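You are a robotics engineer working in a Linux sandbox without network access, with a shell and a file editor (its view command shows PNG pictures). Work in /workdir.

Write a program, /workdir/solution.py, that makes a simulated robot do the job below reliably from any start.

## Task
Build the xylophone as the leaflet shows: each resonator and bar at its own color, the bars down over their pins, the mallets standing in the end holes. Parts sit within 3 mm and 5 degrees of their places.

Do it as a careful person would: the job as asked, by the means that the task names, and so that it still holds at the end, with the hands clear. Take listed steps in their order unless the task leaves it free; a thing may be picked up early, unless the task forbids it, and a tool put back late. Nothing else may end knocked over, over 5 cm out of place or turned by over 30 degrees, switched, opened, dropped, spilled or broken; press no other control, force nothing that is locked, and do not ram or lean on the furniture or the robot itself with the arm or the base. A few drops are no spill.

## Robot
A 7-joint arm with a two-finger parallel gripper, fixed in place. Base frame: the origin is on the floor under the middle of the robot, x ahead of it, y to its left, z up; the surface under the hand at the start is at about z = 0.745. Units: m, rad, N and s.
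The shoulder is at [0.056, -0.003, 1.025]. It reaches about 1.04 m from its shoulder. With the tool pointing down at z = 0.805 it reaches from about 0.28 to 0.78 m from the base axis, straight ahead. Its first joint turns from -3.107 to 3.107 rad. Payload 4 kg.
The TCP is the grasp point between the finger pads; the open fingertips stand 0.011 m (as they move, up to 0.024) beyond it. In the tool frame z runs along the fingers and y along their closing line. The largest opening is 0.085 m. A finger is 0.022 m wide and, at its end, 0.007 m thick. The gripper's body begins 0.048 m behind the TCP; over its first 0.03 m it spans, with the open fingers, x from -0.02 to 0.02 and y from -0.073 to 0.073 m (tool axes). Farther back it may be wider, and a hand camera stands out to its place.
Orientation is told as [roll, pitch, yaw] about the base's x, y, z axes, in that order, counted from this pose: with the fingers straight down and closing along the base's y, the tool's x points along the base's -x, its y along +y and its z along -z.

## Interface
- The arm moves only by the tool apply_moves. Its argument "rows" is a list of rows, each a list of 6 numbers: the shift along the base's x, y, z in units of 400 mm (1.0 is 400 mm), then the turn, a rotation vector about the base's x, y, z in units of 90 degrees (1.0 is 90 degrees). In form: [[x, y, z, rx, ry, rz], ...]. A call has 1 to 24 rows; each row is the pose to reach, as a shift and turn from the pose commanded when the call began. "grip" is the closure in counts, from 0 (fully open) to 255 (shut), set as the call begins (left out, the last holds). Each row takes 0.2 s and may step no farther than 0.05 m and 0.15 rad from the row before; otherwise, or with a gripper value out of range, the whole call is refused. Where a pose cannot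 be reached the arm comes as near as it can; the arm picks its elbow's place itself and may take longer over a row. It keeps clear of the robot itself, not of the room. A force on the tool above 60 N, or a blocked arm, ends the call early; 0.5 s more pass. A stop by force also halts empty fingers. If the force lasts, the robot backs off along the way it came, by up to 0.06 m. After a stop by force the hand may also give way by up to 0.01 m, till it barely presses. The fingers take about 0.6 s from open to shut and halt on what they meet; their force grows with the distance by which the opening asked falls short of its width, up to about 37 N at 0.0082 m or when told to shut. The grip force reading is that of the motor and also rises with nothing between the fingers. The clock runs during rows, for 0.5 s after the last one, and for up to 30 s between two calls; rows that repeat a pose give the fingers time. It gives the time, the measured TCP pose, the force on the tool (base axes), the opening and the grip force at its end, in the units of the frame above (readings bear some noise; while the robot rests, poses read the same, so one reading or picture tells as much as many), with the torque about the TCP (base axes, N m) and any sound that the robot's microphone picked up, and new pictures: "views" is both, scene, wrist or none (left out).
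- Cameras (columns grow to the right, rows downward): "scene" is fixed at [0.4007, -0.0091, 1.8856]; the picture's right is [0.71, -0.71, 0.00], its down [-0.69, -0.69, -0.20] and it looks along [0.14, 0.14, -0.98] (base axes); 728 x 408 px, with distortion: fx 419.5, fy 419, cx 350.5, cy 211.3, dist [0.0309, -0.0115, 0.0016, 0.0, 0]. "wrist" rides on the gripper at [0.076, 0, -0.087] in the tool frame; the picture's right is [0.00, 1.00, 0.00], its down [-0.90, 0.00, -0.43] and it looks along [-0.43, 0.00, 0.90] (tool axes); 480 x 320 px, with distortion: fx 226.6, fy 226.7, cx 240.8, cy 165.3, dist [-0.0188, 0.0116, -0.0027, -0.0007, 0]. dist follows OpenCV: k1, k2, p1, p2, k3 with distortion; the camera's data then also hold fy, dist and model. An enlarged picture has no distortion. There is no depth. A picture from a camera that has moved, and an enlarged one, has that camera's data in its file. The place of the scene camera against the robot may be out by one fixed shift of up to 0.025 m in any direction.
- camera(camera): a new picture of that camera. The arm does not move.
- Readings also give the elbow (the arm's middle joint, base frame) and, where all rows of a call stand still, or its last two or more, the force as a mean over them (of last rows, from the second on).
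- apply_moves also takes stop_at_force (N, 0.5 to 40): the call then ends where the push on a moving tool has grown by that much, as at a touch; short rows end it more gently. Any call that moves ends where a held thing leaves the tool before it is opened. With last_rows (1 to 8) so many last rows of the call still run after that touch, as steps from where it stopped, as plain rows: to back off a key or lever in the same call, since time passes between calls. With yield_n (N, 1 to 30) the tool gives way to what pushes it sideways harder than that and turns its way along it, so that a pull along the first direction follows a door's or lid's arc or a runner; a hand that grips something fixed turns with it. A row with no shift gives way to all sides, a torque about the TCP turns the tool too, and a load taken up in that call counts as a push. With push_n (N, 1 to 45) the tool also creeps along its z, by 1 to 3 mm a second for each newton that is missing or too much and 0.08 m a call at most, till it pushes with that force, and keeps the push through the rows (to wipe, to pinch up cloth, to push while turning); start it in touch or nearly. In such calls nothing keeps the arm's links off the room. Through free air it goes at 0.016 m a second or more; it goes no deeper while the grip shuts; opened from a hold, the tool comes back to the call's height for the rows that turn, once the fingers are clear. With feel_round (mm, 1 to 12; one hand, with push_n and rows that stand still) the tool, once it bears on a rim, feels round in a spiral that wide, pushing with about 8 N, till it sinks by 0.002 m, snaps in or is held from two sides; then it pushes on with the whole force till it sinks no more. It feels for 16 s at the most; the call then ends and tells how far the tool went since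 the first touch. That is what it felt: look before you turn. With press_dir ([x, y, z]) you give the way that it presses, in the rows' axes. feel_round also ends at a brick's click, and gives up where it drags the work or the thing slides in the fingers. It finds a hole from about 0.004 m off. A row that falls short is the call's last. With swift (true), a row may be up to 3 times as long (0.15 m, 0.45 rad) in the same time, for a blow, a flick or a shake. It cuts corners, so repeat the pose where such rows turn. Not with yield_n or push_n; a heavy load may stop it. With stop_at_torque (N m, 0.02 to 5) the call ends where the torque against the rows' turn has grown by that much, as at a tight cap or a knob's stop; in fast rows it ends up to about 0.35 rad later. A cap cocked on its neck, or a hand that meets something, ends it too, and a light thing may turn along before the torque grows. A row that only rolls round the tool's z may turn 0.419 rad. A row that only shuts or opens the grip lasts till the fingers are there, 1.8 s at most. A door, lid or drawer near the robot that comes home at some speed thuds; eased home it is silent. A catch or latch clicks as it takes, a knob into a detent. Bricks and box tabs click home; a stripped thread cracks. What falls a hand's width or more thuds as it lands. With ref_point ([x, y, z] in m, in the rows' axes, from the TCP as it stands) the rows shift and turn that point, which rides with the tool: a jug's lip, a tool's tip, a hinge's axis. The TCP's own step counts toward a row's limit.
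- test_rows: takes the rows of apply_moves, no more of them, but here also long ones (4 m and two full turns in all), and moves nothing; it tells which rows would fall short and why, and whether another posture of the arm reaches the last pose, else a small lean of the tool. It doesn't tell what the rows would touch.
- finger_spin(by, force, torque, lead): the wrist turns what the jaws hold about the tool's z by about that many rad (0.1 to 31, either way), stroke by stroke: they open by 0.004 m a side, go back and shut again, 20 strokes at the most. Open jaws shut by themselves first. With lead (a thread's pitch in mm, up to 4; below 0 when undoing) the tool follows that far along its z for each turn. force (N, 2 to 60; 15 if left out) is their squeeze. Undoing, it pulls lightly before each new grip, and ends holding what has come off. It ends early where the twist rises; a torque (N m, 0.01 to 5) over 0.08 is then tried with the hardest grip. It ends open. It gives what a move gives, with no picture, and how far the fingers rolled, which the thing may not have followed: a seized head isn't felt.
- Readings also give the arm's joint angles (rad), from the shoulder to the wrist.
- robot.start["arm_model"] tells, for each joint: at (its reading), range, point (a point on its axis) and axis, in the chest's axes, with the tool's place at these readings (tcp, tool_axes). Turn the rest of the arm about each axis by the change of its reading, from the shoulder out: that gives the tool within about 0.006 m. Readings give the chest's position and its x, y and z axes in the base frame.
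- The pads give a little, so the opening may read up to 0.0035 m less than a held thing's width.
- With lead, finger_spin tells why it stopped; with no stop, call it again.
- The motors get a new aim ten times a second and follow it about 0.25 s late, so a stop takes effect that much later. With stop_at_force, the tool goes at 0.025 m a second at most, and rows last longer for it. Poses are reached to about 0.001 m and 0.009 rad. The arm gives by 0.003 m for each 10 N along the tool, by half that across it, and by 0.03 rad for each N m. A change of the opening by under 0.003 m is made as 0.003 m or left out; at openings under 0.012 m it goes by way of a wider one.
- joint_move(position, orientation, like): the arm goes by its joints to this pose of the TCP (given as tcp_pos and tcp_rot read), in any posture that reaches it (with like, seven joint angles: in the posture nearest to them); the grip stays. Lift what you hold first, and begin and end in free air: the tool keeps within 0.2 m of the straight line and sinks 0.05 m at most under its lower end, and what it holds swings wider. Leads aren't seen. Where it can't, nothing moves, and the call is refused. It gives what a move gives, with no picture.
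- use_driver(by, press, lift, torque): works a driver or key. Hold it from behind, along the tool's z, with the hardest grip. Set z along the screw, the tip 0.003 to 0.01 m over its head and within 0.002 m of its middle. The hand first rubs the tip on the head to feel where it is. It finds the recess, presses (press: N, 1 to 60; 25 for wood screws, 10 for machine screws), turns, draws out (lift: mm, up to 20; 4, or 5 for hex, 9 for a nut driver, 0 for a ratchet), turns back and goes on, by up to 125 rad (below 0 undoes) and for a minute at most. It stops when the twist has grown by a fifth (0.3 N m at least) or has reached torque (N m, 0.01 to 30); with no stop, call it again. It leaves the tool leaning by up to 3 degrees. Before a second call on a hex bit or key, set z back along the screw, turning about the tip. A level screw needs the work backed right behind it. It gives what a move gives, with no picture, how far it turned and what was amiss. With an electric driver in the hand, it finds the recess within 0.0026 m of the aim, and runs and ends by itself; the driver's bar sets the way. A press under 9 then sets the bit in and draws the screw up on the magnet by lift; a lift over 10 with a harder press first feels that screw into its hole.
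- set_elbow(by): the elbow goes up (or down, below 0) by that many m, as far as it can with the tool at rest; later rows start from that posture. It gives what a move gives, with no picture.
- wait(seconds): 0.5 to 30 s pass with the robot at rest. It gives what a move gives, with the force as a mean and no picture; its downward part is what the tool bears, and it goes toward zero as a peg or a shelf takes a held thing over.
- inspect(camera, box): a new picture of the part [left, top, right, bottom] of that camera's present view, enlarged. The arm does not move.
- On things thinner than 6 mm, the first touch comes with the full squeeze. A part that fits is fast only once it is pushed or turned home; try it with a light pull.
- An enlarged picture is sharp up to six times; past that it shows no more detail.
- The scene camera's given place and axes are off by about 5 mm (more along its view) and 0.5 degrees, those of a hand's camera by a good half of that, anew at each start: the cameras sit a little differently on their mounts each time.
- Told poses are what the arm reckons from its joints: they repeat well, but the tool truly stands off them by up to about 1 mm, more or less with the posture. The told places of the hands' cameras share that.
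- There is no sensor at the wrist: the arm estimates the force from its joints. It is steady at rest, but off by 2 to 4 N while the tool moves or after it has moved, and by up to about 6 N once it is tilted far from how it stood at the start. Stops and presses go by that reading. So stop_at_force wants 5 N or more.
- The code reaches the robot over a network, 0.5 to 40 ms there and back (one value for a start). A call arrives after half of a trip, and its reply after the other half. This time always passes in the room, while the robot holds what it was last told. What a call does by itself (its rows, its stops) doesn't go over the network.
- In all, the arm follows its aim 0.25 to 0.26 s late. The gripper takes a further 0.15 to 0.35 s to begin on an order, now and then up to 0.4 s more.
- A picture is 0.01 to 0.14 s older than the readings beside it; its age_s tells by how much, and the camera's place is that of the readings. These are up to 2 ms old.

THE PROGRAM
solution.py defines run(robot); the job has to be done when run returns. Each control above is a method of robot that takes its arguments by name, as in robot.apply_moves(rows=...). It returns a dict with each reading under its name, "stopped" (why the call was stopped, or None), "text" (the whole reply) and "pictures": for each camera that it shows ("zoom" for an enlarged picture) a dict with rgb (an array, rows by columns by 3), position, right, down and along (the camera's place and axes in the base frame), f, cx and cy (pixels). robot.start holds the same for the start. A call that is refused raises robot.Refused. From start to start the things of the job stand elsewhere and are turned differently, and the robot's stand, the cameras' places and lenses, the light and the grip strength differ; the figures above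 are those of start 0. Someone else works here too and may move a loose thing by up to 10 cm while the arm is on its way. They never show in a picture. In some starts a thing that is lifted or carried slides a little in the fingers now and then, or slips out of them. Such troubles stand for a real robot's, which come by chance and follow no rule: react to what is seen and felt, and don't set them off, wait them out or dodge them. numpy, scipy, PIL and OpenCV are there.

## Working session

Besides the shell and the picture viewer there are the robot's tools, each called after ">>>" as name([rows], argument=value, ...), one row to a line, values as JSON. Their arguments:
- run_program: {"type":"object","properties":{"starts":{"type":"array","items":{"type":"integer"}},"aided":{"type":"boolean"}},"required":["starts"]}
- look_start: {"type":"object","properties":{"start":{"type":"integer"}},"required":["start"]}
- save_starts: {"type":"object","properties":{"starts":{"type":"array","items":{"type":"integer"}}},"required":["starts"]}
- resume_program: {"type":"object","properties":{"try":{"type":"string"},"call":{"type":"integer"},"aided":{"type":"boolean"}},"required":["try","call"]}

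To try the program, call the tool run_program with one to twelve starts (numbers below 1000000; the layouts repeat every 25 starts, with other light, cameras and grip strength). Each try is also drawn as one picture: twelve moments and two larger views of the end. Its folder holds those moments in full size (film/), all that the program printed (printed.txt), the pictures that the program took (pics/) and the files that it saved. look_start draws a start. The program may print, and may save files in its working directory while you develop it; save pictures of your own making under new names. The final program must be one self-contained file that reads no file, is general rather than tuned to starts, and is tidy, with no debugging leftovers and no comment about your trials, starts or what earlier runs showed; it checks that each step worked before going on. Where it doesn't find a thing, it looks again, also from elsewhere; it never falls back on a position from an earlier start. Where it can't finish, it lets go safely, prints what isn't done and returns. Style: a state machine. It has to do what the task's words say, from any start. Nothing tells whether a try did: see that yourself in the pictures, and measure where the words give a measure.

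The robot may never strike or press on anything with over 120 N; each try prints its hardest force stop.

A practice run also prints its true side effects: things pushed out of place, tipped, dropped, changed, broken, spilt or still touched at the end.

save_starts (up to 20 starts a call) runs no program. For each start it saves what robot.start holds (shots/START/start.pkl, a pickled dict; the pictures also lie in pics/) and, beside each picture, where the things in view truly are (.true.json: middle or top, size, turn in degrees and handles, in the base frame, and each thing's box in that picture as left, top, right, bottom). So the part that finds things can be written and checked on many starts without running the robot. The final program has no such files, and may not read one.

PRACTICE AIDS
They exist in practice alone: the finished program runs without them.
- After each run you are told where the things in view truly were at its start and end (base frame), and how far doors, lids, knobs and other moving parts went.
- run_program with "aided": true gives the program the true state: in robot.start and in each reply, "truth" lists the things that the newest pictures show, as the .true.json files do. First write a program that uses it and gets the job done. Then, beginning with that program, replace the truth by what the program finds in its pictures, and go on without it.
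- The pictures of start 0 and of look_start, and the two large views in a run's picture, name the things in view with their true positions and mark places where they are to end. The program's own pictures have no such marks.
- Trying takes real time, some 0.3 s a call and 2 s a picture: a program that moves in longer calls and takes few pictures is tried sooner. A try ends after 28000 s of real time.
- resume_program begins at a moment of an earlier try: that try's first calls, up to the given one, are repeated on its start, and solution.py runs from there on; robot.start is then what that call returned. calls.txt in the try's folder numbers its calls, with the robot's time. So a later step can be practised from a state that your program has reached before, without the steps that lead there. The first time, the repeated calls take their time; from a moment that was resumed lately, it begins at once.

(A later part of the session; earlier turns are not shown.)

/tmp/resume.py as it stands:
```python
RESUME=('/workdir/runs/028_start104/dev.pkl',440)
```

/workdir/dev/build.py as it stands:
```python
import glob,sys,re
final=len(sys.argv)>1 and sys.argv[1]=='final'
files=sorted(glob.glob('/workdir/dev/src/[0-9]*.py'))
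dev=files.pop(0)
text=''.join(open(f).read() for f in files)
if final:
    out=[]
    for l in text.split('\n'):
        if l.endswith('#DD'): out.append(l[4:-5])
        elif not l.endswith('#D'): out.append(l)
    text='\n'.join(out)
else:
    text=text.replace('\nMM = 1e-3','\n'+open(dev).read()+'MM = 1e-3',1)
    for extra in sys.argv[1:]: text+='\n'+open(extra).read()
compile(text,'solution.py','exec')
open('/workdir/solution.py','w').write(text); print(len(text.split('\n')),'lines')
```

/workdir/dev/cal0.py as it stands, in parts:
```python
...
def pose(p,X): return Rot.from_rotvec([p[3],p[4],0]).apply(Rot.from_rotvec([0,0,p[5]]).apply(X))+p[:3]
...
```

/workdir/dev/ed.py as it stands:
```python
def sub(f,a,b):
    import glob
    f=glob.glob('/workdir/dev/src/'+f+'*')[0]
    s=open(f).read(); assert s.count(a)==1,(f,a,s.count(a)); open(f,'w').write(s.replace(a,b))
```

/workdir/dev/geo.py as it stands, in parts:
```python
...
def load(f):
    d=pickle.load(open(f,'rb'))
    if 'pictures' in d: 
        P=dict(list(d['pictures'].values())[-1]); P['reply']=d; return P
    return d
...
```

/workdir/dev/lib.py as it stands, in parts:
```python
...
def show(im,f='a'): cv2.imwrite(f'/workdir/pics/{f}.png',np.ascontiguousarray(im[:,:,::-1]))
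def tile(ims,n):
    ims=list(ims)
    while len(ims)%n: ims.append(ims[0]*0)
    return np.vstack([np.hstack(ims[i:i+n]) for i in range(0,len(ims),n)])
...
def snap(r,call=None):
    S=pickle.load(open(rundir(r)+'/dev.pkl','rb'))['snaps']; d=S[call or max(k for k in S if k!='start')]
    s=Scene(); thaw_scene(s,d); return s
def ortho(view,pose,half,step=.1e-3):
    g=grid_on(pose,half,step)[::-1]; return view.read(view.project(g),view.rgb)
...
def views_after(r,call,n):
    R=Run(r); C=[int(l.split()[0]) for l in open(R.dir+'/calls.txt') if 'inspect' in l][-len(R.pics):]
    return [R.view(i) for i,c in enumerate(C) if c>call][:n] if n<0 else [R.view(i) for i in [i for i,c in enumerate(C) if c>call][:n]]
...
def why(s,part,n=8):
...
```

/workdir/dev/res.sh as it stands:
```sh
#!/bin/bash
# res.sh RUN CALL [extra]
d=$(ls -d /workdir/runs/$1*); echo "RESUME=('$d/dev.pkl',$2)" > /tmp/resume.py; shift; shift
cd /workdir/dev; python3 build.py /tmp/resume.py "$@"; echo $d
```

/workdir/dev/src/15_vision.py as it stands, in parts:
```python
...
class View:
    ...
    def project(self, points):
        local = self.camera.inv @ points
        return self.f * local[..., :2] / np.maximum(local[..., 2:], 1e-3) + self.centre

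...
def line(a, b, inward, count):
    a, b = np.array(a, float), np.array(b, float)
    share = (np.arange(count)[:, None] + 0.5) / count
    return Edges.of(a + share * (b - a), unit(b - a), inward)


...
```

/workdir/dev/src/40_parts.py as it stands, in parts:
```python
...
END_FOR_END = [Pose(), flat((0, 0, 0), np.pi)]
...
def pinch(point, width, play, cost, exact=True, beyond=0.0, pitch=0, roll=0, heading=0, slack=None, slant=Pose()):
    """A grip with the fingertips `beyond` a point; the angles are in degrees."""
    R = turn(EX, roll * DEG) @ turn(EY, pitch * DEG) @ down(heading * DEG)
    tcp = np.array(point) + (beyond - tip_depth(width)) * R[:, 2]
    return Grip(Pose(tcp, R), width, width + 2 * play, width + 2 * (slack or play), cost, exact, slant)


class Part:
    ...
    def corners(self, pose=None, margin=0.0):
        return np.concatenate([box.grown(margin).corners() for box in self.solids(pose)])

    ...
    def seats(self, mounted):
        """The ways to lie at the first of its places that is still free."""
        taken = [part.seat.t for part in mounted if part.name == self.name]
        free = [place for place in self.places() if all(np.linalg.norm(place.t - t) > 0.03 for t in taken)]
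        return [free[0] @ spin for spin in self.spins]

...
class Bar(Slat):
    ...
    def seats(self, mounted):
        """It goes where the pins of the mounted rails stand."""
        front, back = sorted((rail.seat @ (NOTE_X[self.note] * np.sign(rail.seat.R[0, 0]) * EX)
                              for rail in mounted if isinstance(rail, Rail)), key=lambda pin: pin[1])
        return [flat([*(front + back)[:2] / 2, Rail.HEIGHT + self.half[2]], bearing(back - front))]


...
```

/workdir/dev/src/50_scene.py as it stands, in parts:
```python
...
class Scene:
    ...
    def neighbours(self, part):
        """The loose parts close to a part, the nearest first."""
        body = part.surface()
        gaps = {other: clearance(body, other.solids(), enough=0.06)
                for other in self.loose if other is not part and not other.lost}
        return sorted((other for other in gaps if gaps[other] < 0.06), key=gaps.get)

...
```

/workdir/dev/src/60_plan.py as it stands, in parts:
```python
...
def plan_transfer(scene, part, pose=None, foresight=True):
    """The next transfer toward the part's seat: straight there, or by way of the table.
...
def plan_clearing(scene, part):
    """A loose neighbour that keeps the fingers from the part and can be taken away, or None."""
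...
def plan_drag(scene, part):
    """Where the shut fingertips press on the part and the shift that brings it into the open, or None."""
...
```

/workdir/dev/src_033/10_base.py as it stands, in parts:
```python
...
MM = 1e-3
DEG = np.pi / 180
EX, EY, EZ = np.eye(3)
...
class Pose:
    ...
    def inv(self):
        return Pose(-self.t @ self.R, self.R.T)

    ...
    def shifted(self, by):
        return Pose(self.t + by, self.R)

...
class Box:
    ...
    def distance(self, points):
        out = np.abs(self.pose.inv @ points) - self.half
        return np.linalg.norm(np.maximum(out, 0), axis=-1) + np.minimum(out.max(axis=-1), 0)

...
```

```bash
cd /workdir/dev && Q=1 python3 - <<'EOF'
from lib import *
s=snap('033_start135',90); p=s.parts[2]
near=s.neighbours(p); print([(o.name,o.pose.t) for o in near]); print([(f.pose.t,f.half) for f in s.fixtures])
for o in near: o.pose=None
why(s,p,8)
s=snap('031_start100'); p=s.parts[15]
for q in s.parts[:15]: q.seat=q.seat or q.seats(s.mounted)[0]; q.pose=s.frame@q.seat
t0=time.time(); o=plan_clearing(s,p); print('clear',o and o.name,time.time()-t0); d=plan_drag(s,p); print(d[0].t,d[0].R[:,2],d[1]/MM,time.time()-t0)
EOF
```

```text
[('pin rail', array([ 0.56, -0.48,  0.77])), ('mallet', array([ 0.67, -0.41,  0.93])), ('pin rail', array([ 0.56, -0.52,  0.77]))]
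[(array([0.92, 0.08, 0.86]), array([0.22, 0.05, 0.18])), (array([ 0.68, -0.35,  0.76]), array([0.03, 0.02, 0.03])), (array([ 0.68, -0.41,  0.75]), array([0.03, 0.02, 0.03]))]
   0.4 tray reach True True grip 11 cost 2.0 lean 40 tw 100
   -0.1 tray reach True True grip 12 cost 2.0 lean 50 tw 123
   -6.0 teal resonator reach True True grip 21 cost 2.0 lean 40 tw -80
   -6.1 tray reach True True grip 11 cost 2.0 lean 42 tw 83
   -6.1 tray reach True True grip 11 cost 2.0 lean 42 tw 137
   -6.1 tray reach True True grip 21 cost 2.0 lean 42 tw -97
   -6.6 tray reach True True grip 12 cost 2.0 lean 51 tw 99
   -6.6 tray reach True True grip 12 cost 2.0 lean 51 tw 160
clear None 0.2361745834350586
[0.73 0.45 0.79] [ 0.43  0.25 -0.87] [ 45.   -77.94   0.  ] 0.6354367733001709
```

```bash
cd /workdir/dev && python3 - <<'EOF'
from ed import sub
sub('40','''            for play, beyond, cost in ((0.007, 0.007, 1), (0.003, 0.004, 4)):
                yield pinch(-max(self.height / 2, 0.023) * EZ, body, play, cost, False, beyond, 90 * side)
''','''            for (depth, cost), pitch, (play, low) in product(
                    ((max(self.height / 2, 0.023), 1), (self.height - 0.011, 2)), (90, 104, 118, 132), ((7, 7), (3, 4))):
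                beyond = min(low * MM, (low + 3 - 11 * abs(np.cos(pitch * DEG))) * MM / np.sin(pitch * DEG))
                yield pinch(-depth * EZ, body, play * MM, cost + (7 - low) + (pitch - 90) / 28, False, beyond, pitch * side)
''')
EOF
Q=1 python3 - <<'EOF'
from lib import *
s=snap('033_start135',90); p=s.parts[2]; t0=time.time(); print(plan_transfer(s,p),time.time()-t0); o=plan_clearing(s,p); print('clear',o and o.name,time.time()-t0)
EOF
./res.sh 033_start135 90
```

```text
None 0.6249740123748779
clear pin rail 1.6187844276428223
2262 lines
/workdir/runs/033_start135
```

>>> resume_program(try="033_start135", call=90)

```text
start 135: the program ran to its end; ended at 1092 s after 483 calls; force stops 0; side effects: none; picture: runs/034_start135/film.png
truly, at the start (base frame, m): xylophone frame middle [0.625, -0.1, 0.793], turned -90.0 degrees; red resonator middle [0.537, -0.419, 0.795], turned -87.0 degrees; red xylophone bar middle [0.534, 0.239, 0.761], turned 0.0 degrees; orange resonator middle [0.476, -0.366, 0.791], turned -87.0 degrees; orange xylophone bar middle [0.66, 0.231, 0.761], turned 0.0 degrees; yellow resonator middle [0.638, -0.425, 0.787], turned -179.0 degrees; yellow xylophone bar middle [0.408, 0.231, 0.761], turned 0.0 degrees; green resonator middle [0.418, -0.37, 0.785], turned -87.0 degrees; green xylophone bar middle [0.618, 0.239, 0.761], turned 0.0 degrees; teal resonator middle [0.479, -0.422, 0.781], turned -87.0 degrees; teal xylophone bar middle [0.492, 0.231, 0.761], turned 0.0 degrees; blue resonator middle [0.592, -0.36, 0.778], turned -87.0 degrees; blue xylophone bar middle [0.715, 0.18, 0.761], turned -14.0 degrees; purple resonator middle [0.421, -0.426, 0.776], turned -87.0 degrees; purple xylophone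 bar middle [0.576, 0.231, 0.761], turned 0.0 degrees; pink resonator middle [0.534, -0.363, 0.774], turned -87.0 degrees
truly, at the end (base frame, m): xylophone frame middle [0.625, -0.1, 0.793], turned -90.0 degrees; red resonator middle [0.625, 0.039, 0.801], turned -35.0 degrees; red xylophone bar middle [0.626, 0.039, 0.853], turned -90.0 degrees; orange resonator middle [0.625, 0.001, 0.805], turned 25.0 degrees; orange xylophone bar middle [0.625, -0.001, 0.853], turned -90.0 degrees; yellow resonator middle [0.626, -0.041, 0.809], turned 95.0 degrees; yellow xylophone bar middle [0.625, -0.041, 0.853], turned -90.0 degrees; green resonator middle [0.625, -0.081, 0.811], turned -57.0 degrees; green xylophone bar middle [0.625, -0.081, 0.853], turned -90.0 degrees; teal resonator middle [0.625, -0.12, 0.815], turned -98.0 degrees; teal xylophone bar middle [0.625, -0.121, 0.853], turned -90.0 degrees; blue resonator middle [0.625, -0.161, 0.818], turned -26.0 degrees; blue xylophone bar middle [0.727, 0.005, 0.751], turned 169.0 degrees; purple resonator middle [0.625, -0.201, 0.82], turned -102.0 degrees; purple xylophone bar middle [0.624, -0.201, 0.853], turned -90.0 degrees; pink resonator middle [0.626, -0.241, 0.821], turned -162.0 degrees
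Not mounted: blue bar, mallet, mallet
```

```bash
cd /workdir/dev && python3 q.py 034; grep -v '^    line\|  frame \|  held' ../runs/034_start135/log.txt | head -40 | cut -c1-170; sed -n '/LOCATE blue bar/,$p' ../runs/034_start135/log.txt | grep -v '^    line\|  frame \|REVIEW\|RECOVER\|CHOOSE' | head -60| cut -c1-170
```

```text
== 034_start135 Not mounted: blue bar, mallet, mallet
   203s #99 SET_ pin rail
   #108 DRAG yell reso | path 13 room -3.30 top 1.10
   #108 DRAG yell reso | stop force [1.8, 1.2, 2.0] [0.2, -0.5, 9.0] 
   #112 SEAR yell reso | doubt pin rail 0.38 468 <-1.9 0.3 0.9 y-0.2 t1.7>
     search pin rail 0.88 470 0.88 <557.6 -520.2 771.0 y3.0 t1.6>
     search yellow resonator 0.83 148 0.83 <687.7 -446.2 774.4 y-0.5 t81.3>
   #120 DRAG yell reso | stop force [0.0, -0.2, 1.5] [-0.2, -1.3, 9.3] 
     search yellow resonator 0.78 148 0.78 <680.8 -467.6 771.4 y-19.6 t86.1>
   #147 DRAG yell reso | path 30 room -1.87 top 1.07
   #147 DRAG yell reso | stop force [1.1, 1.2, 2.2] [0.3, -0.5, 10.3] 
     search yellow resonator 0.95 132 0.95 <630.3 -469.1 772.0 y-7.3 t84.7>
   388s #165 SET_ yell reso
   420s #180 SET_ yell reso
   #180 SET_ yell reso | held 0.90 44 [2.2, 0.3, 0.1] [-0.4, -6.7, 0.6]
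   #224 CHEC teal reso | check 0.91 54 <1.6 0.3 2.7 y-0.0 t0.1>
   #239 CHEC blue reso | check 0.87 54 <1.7 -0.2 2.2 y-0.0 t0.1>
   ... 21 more
   low: aside 0.59 (#172) above 0.61 (#172) held 0.8 (#448) frame 0.81 (#530) check 0.87 (#239)
182 #90 LOCATE yellow resonator
  aside 0.86 44 <-0.4 -0.2 -0.2 y-0.0 t0.4>
186 #92 MAKE_ROOM yellow resonator
186 #92 LOCATE pin rail
  aside 0.93 135 <-0.1 -0.3 1.2 y-0.0 t0.9>
  plan 4.47 <76.0 0.0 15.3 y0.0 t180.0> <443.5 -100.4 761.0 y-90.1 t0.0> tool <481.5 -482.8 835.7 y-177.1 t180.0> -177.05
  above 0.88 0.94 103 <0.7 0.9 0.6 y-0.1 t0.0> <558.1 -478.0 771.0 y2.9 t0.0>
196 #96 PICK pin rail
  gripped 16.10 22.30 [-0.1, -0.2, 0.7] [0.5, 1.6, 1.3]
203 #99 SET_DOWN pin rail
  stop stopped in row 11: the force on the tool changed by as much as was asked; the commanded pose now lies on the row's line, as far along as the tool got [0.8, -0.8, 1
  set down <0.1 0.6 0.6 y-0.1 t0.0> [0.8, -0.8, 1.5]
219 #106 CHOOSE pin rail
219 #106 LOCATE yellow resonator
  aside 0.91 44 <0.5 0.0 0.5 y0.0 t2.9>
224 #108 MAKE_ROOM yellow resonator
224 #108 DRAG yellow resonator
  drag <631.2 -449.1 805.5 y-30.0 t150.0> [-90.0, 0.0, 0.0]
  path 13 room -3.30 top 1.10
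  stop stopped in row 18: the force on the tool changed by as much as was asked; the commanded pose now lies on the row's line, as far along as the tool got [1.8, 1.2, 2.
  touched [0.2, -0.5, -1.0] [1.8, 1.2, 2.0]
  wiped [-86.4, -3.8, -24.9] [6.6, -3.3, 7.0]
244 #112 SEARCH yellow resonator
  doubt pin rail 0.38 468 <-1.9 0.3 0.9 y-0.2 t1.7>
  search pin rail 0.88 470 0.88 <557.6 -520.2 771.0 y3.0 t1.6>
  search yellow resonator 0.83 148 0.83 <687.7 -446.2 774.4 y-0.5 t81.3>
252 #118 CHOOSE yellow resonator
252 #118 LOCATE yellow resonator
  aside 0.98 44 <-0.9 0.1 0.1 y-0.0 t2.0>
266 #120 MAKE_ROOM yellow resonator
266 #120 DRAG yellow resonator
  drag <639.4 -448.6 806.3 y-150.0 t150.0> [-90.0, 0.0, 0.0]
  stop stopped in row 18: the force on the tool changed by as much as was asked; the commanded pose now lies on the row's line, as far along as the tool got [0.0, -0.2, 1
  touched [-0.2, -1.3, -0.7] [0.0, -0.2, 1.5]
  wiped [-87.4, -3.5, -21.0] [4.7, -3.4, 7.0]
287 #124 SEARCH yellow resonator
  search yellow resonator 0.78 148 0.78 <680.8 -467.6 771.4 y-19.6 t86.1>
295 #130 CHOOSE yellow resonator
295 #130 LOCATE green resonator
  aside 0.78 72 <0.2 1.1 -0.2 y0.0 t0.5>
771 #396 LOCATE blue bar
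  aside 0.99 85 <-0.0 -1.5 -1.4 y-0.2 t0.8>
  plan 3.25 <0.0 0.0 24.4 y0.0 t180.0> seat tool <714.1 178.8 835.3 y76.0 t180.0> 76.04
  above 0.99 0.93 68 <-0.1 -0.4 0.4 y0.2 t0.1> <714.5 178.6 761.4 y76.2 t0.1>
776 #400 PICK blue bar
  gripped 26.00 20.20 [0.2, 0.5, -0.4] [1.4, 0.7, 1.2]
  stop stopped in row 6: the held thing left the tool; the commanded pose is now the measured one [-0.1, 0.9, 0.2] [-0.2, 0.2, -0.1] 
SETBACK blue bar the arm was stopped on its way
792 #411 SEARCH blue bar
  search blue bar 0.98 210 0.98 <749.1 170.7 750.7 y80.2 t0.6>
800 #417 LOCATE blue bar
  aside 1.00 83 <0.5 0.0 0.5 y0.0 t0.9>
804 #419 MAKE_ROOM blue bar
804 #419 DRAG blue bar
  drag <758.9 206.1 783.2 y30.0 t165.0> [-0.0, -90.0, 0.0]
  stop stopped in row 17: the force on the tool changed by as much as was asked; the commanded pose now lies on the row's line, as far along as the tool got [0.9, 0.3, 2.
  touched [0.3, -0.2, -0.0] [0.9, 0.3, 2.1]
  wiped [3.4, -90.1, 0.1] [1.6, -0.1, 9.3]
819 #423 SEARCH blue bar
  search blue bar 0.96 179 0.96 <748.6 81.4 751.1 y79.1 t2.8>
828 #429 LOCATE blue bar
  aside 0.95 60 <-0.4 0.1 0.3 y0.1 t3.4>
832 #431 MAKE_ROOM blue bar
832 #431 DRAG blue bar
  drag <763.7 141.1 783.6 y30.0 t165.0> [-7.8, -29.0, 0.0]
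  stop stopped in row 18: the force on the tool changed by as much as was asked; the commanded pose now lies on the row's line, as far along as the tool got [0.5, -0.5, 1
  touched [0.6, 0.3, -0.2] [0.5, -0.5, 1.6]
  wiped [-5.3, -25.9, -0.3] [3.0, 3.8, 7.3]
844 #435 SEARCH blue bar
  search blue bar 0.96 182 0.96 <740.2 52.8 750.8 y78.8 t2.0>
854 #441 LOCATE purple bar
  aside 0.99 85 <-0.5 -1.9 -1.5 y-0.3 t4.0>
  plan 1.02 <0.0 0.0 19.1 y0.0 t180.0> seat tool <575.8 229.7 830.5 y89.5 t180.0> 89.50
  above 0.97 0.87 68 <-0.0 -0.2 -0.0 y0.3 t0.1> <576.0 229.7 761.4 y89.8 t0.1>
859 #445 PICK purple bar
  gripped 26.00 20.70 [-0.0, 0.1, 0.2] [0.3, -0.6, 0.5]
865 #448 MOUNT purple bar
  held 0.80 66 [-0.2, 0.2, 0.4] [0.2, -0.1, 0.2]
  held 0.97 66 [0.3, -0.0, 0.2] [0.0, 0.1, -0.0]
  lowered [-0.7, 0.0, -0.2] [-3.7, 2.0, 0.8] [0.4, 0.3, 2.8] 26.00
883 #458 CHECK purple bar
  check 0.91 66 <-0.7 -0.0 -0.2 y-0.1 t0.1>
883 #459 LOCATE pink bar
  aside 1.00 85 <-0.4 -2.3 -1.1 y0.1 t0.0>
  plan 3.18 <0.0 0.0 24.4 y0.0 t180.0> seat tool <449.6 237.3 834.7 y90.0 t180.0> 90.02
  above 0.95 0.93 68 <0.2 0.1 1.0 y-0.1 t0.2> <449.5 237.5 761.3 y89.9 t0.2>
889 #463 PICK pink bar
  gripped 26.00 20.20 [0.3, 0.1, -0.1] [0.2, -0.4, 0.3]
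895 #466 MOUNT pink bar
  held 0.89 66 [0.2, 0.2, 0.5] [0.1, 0.4, 0.1]
  held 0.95 66 [0.1, -0.0, 0.1] [0.2, -0.3, 0.0]
  lowered [-0.1, -0.2, 2.2] [0.1, 0.7, -4.3] [1.0, 0.5, 0.5] 26.00
909 #474 CHECK pink bar
  check 0.98 66 <-0.2 -0.3 -0.7 y-0.2 t0.1>
909 #475 LOCATE blue bar
  aside 0.99 81 <0.4 0.1 0.5 y-0.1 t1.1>
912 #477 MAKE_ROOM blue bar
912 #477 DRAG blue bar
  drag <751.8 111.0 781.3 y60.0 t180.0> [7.8, -29.0, 0.0]
  stop stopped in row 17: the force on the tool changed by as much as was asked; the commanded pose now lies on the row's line, as far along as the tool got [1.1, 0.6, 2.
```

```bash
cd /workdir/dev && Q=1 python3 - <<'EOF'
from lib import *
r='034_start135'
for c in (417,429,475):
    s=snap(r,c); p=s.parts[15]; print(c,p.pose.t); why(s,p,4)
print([(f.corners().min(0),f.corners().max(0)) for f in s.trays+s.fixtures[:1]])
V=views_after(r,411,3); W=views_after(r,112,3)
show(tile([v.rgb for v in V+W],3))
EOF
```

```text
417 [0.75 0.17 0.75]
   -18.3 frame reach True True grip 1195 cost 7.2 lean 32 tw 103
   -18.3 frame reach True True grip 1201 cost 7.2 lean 32 tw -77
   -18.9 frame reach True True grip 1194 cost 6.0 lean 32 tw 103
   -18.9 frame reach True True grip 1200 cost 6.0 lean 32 tw -77
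429 [0.75 0.08 0.75]
   -27.6 frame reach True True grip 1195 cost 7.2 lean 32 tw 110
   -27.6 frame reach True True grip 1201 cost 7.2 lean 32 tw -70
   -29.5 frame reach True True grip 1194 cost 6.0 lean 32 tw 110
   -29.5 frame reach True True grip 1200 cost 6.0 lean 32 tw -70
475 [0.74 0.05 0.75]
   -33.0 frame reach True True grip 1195 cost 7.2 lean 32 tw 109
   -33.0 frame reach True True grip 1201 cost 7.2 lean 32 tw -71
   -34.9 frame reach True True grip 1194 cost 6.0 lean 32 tw 109
   -34.9 frame reach True True grip 1200 cost 6.0 lean 32 tw -71
[(array([0.39, 0.12, 0.74]), array([0.72, 0.34, 0.76])), (array([ 0.38, -0.56,  0.73]), array([ 0.73, -0.32,  0.75])), (array([ 0.76, -0.16,  0.68]), array([1.08, 0.32, 1.05]))]
```

View /workdir/pics/a.png

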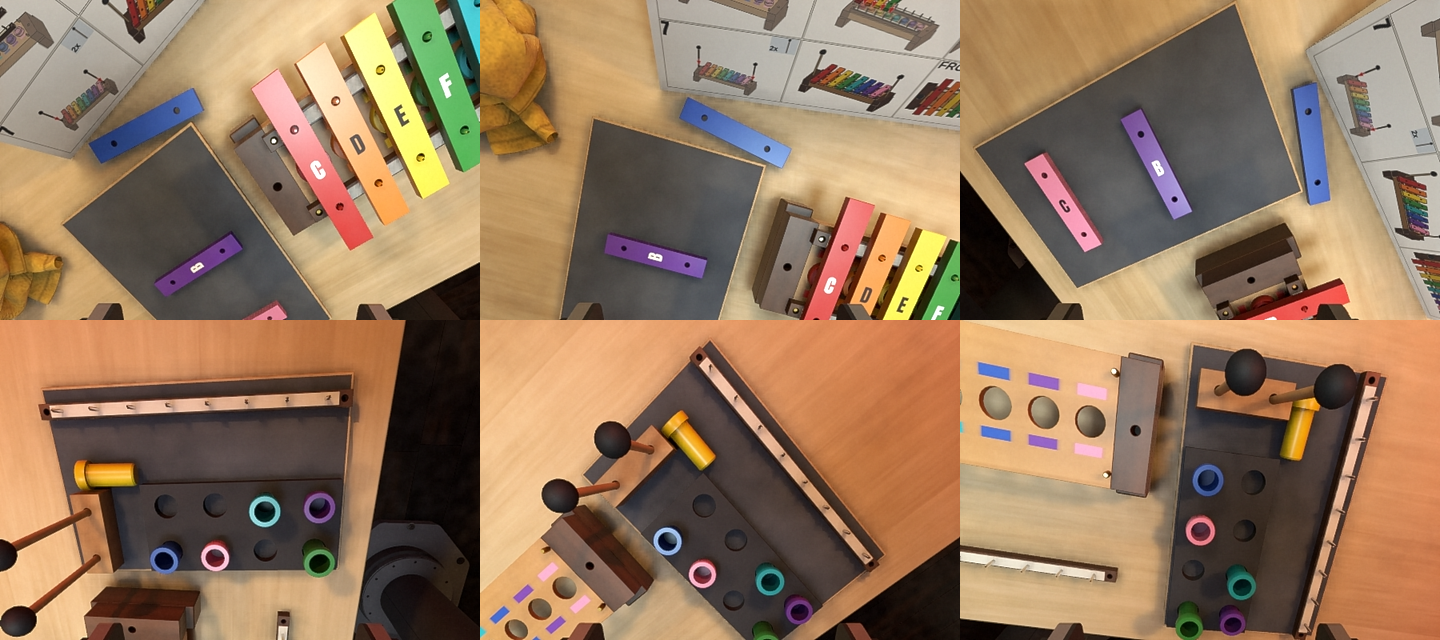

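```bash
cd /workdir/dev && Q=1 python3 - <<'EOF'
from lib import *
ims=[]
for d in sorted(glob.glob('/workdir/runs/033_*'))[:12:2]:
    r=os.path.basename(d); s=snap(r,[k for k,v in pickle.load(open(d+'/dev.pkl','rb'))['snaps'].items() if k!='start' and v['state']=='CHOOSE'][0])
    m=[p for p in s.parts if p.name=='mallet'][0]
    T=min(s.trays,key=lambda t:t.distance(m.pose.t)).pose
    if (T.inv@m.pose.t)[0]<0: T=T@END_FOR_END[1]
    print(r,sorted([tuple(np.round((T.inv@p.pose.t)[:2]*1e3).astype(int).tolist()) for p in s.parts[:8]]),[np.round((T.inv@(p.pose@p.tip))[:2]*1e3).tolist() for p in s.parts[-2:] if p.pose])
    W=views_after(r,15,9); v=max(W,key=lambda v:-np.linalg.norm(v.project(T.t)-v.centre))
    for z in (.022,):
        im=np.ascontiguousarray(np.uint8(np.clip(ortho(v,T.shifted(z*EZ),(.18,.12),.5e-3)*1.8,0,255)))
        for x in range(-150,151,50): cv2.line(im,(360+2*x,0),(360+2*x,10),(255,255,255),1)
        for y in range(-100,101,50): cv2.line(im,(0,240-2*y),(10,240-2*y),(255,255,255),1)
        ims.append(im)
show(tile(ims[:4],2))
EOF
```

```text
033_start134 [(80, -187), (82, -228), (84, -268), (85, -308), (87, -348), (89, -388), (91, -428), (92, -467)] [[78.0, -149.0], [95.0, -508.0]]
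033_start136 [(101, -195), (102, -235), (105, -275), (108, -316), (110, -355), (112, -395), (115, -435), (117, -475)] [[99.0, -156.0], [121.0, -516.0]]
033_start140 [(52, -471), (54, -432), (55, -391), (56, -351), (57, -312), (59, -271), (60, -231), (61, -191)] [[62.0, -151.0], [52.0, -511.0]]
033_start144 [(75, -272), (75, -232), (75, -192), (76, -312), (77, -351), (78, -432), (78, -393), (79, -472)] [[74.0, -152.0], [78.0, -512.0]]
033_start147 [(-137, -1), (-79, -1), (-21, 55), (37, -1), (37, 56), (73, 338), (78, 418), (80, 458)] [[123.0, 53.0], [123.0, -2.0]]
033_start149 [(81, 188), (84, 227), (86, 268), (87, 308), (90, 348), (93, 388), (96, 429), (98, 468)] [[123.0, 76.0], [123.0, 19.0]]
```

View /workdir/pics/a.png

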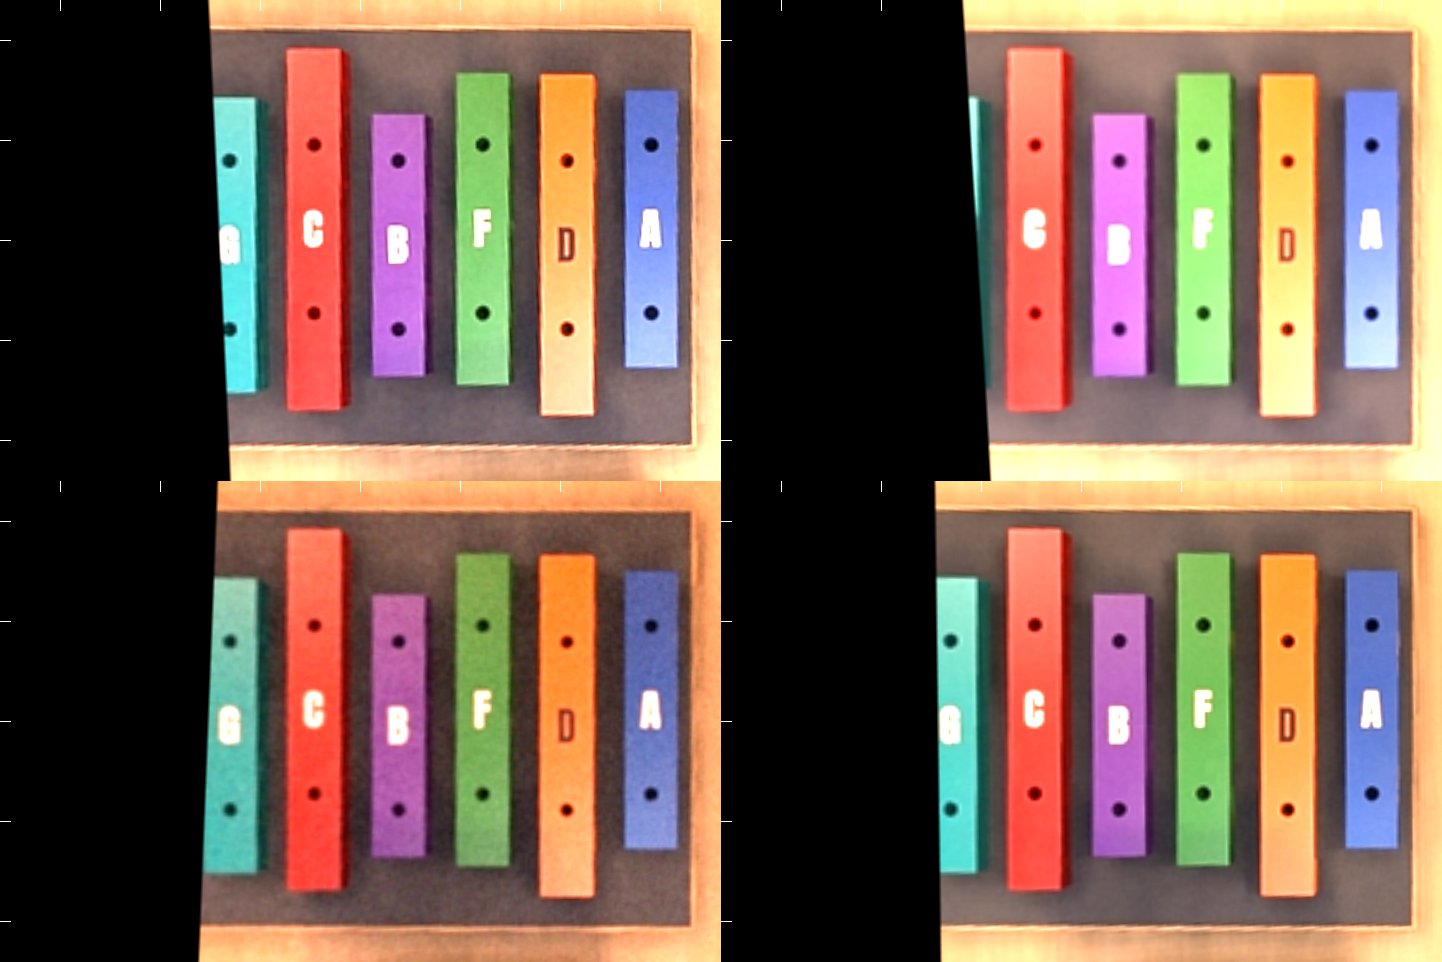

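```bash
cd /workdir/dev && Q=1 python3 - <<'EOF'
from lib import *
ims=[]
for d in sorted(glob.glob('/workdir/runs/033_*')):
    r=os.path.basename(d); s=snap(r,[k for k,v in pickle.load(open(d+'/dev.pkl','rb'))['snaps'].items() if k!='start' and v['state']=='LOCATE'][0])
    m=[p for p in s.parts if p.name=='mallet'][0]
    T=min(s.trays,key=lambda t:t.distance(m.pose.t)).pose
    if (T.inv@m.pose.t)[0]<0: T=T@END_FOR_END[1]
    P=np.array([(T.inv@p.pose.t)[:2]*1e3 for p in s.parts[:8]]); off=(P-(-137,-1)+29)%58-29; med=np.median(off,axis=0)
    print(r[-3:],med.round(0),P[np.abs(off-med).max(1)<4].min(0).round(0),P[np.abs(off-med).max(1)<4].max(0).round(0),[np.round((T.inv@(p.pose@p.tip))[:2]*1e3).tolist() for p in s.parts[-2:] if p.pose])
    if len(ims)<2:
        W=views_after(r,15,9); v=W[8]
        im=np.ascontiguousarray(np.uint8(np.clip(ortho(v,T.shifted(.022*EZ),(.18,.12),.5e-3)*1.8,0,255)))
        for x in range(-150,151,50): cv2.line(im,(360+2*x,0),(360+2*x,10),(255,255,255),1)
        for y in range(-100,101,50): cv2.line(im,(0,240-2*y),(10,240-2*y),(255,255,255),1)
        ims.append(im)
show(tile(ims,2))
EOF
```

```text
134 [ 0. 24.] [-137.   23.] [37. 80.] [[127.0, 83.0], [123.0, 23.0]]
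135 [ 4. 23.] [-133.   24.] [41. 80.] [[130.0, 81.0], [125.0, 22.0]]
136 [ 3. 23.] [-134.   23.] [40. 79.] [[126.0, 79.0], [120.0, 18.0]]
139 [ 0. 20.] [-137.   20.] [37. 76.] [[122.0, 19.0], [124.0, 76.0]]
140 [ 4. 24.] [-133.   24.] [41. 80.] [[126.0, 22.0], [128.0, 79.0]]
141 [ 4. 20.] [-133.   20.] [41. 76.] [[126.0, 20.0], [590.0, 88.0]]
144 [-0. 24.] [-137.   24.] [37. 80.] [[110.0, 13.0], [123.0, 79.0]]
146 [-0. 24.] [-138.   24.] [37. 80.] [[126.0, 24.0], [126.0, 82.0]]
147 [-1.  0.] [-138.   -0.] [36. 56.] [[125.0, 58.0], [125.0, -1.0]]
148 [ 0. 24.] [-137.   24.] [37. 80.] [[122.0, 79.0], [122.0, 23.0]]
149 [ 7. 20.] [-74.  17.] [44. 79.] [[126.0, 76.0], [124.0, 12.0]]
155 [ 0. 23.] [-137.   23.] [37. 80.] [[123.0, 79.0], [121.0, 22.0]]
```

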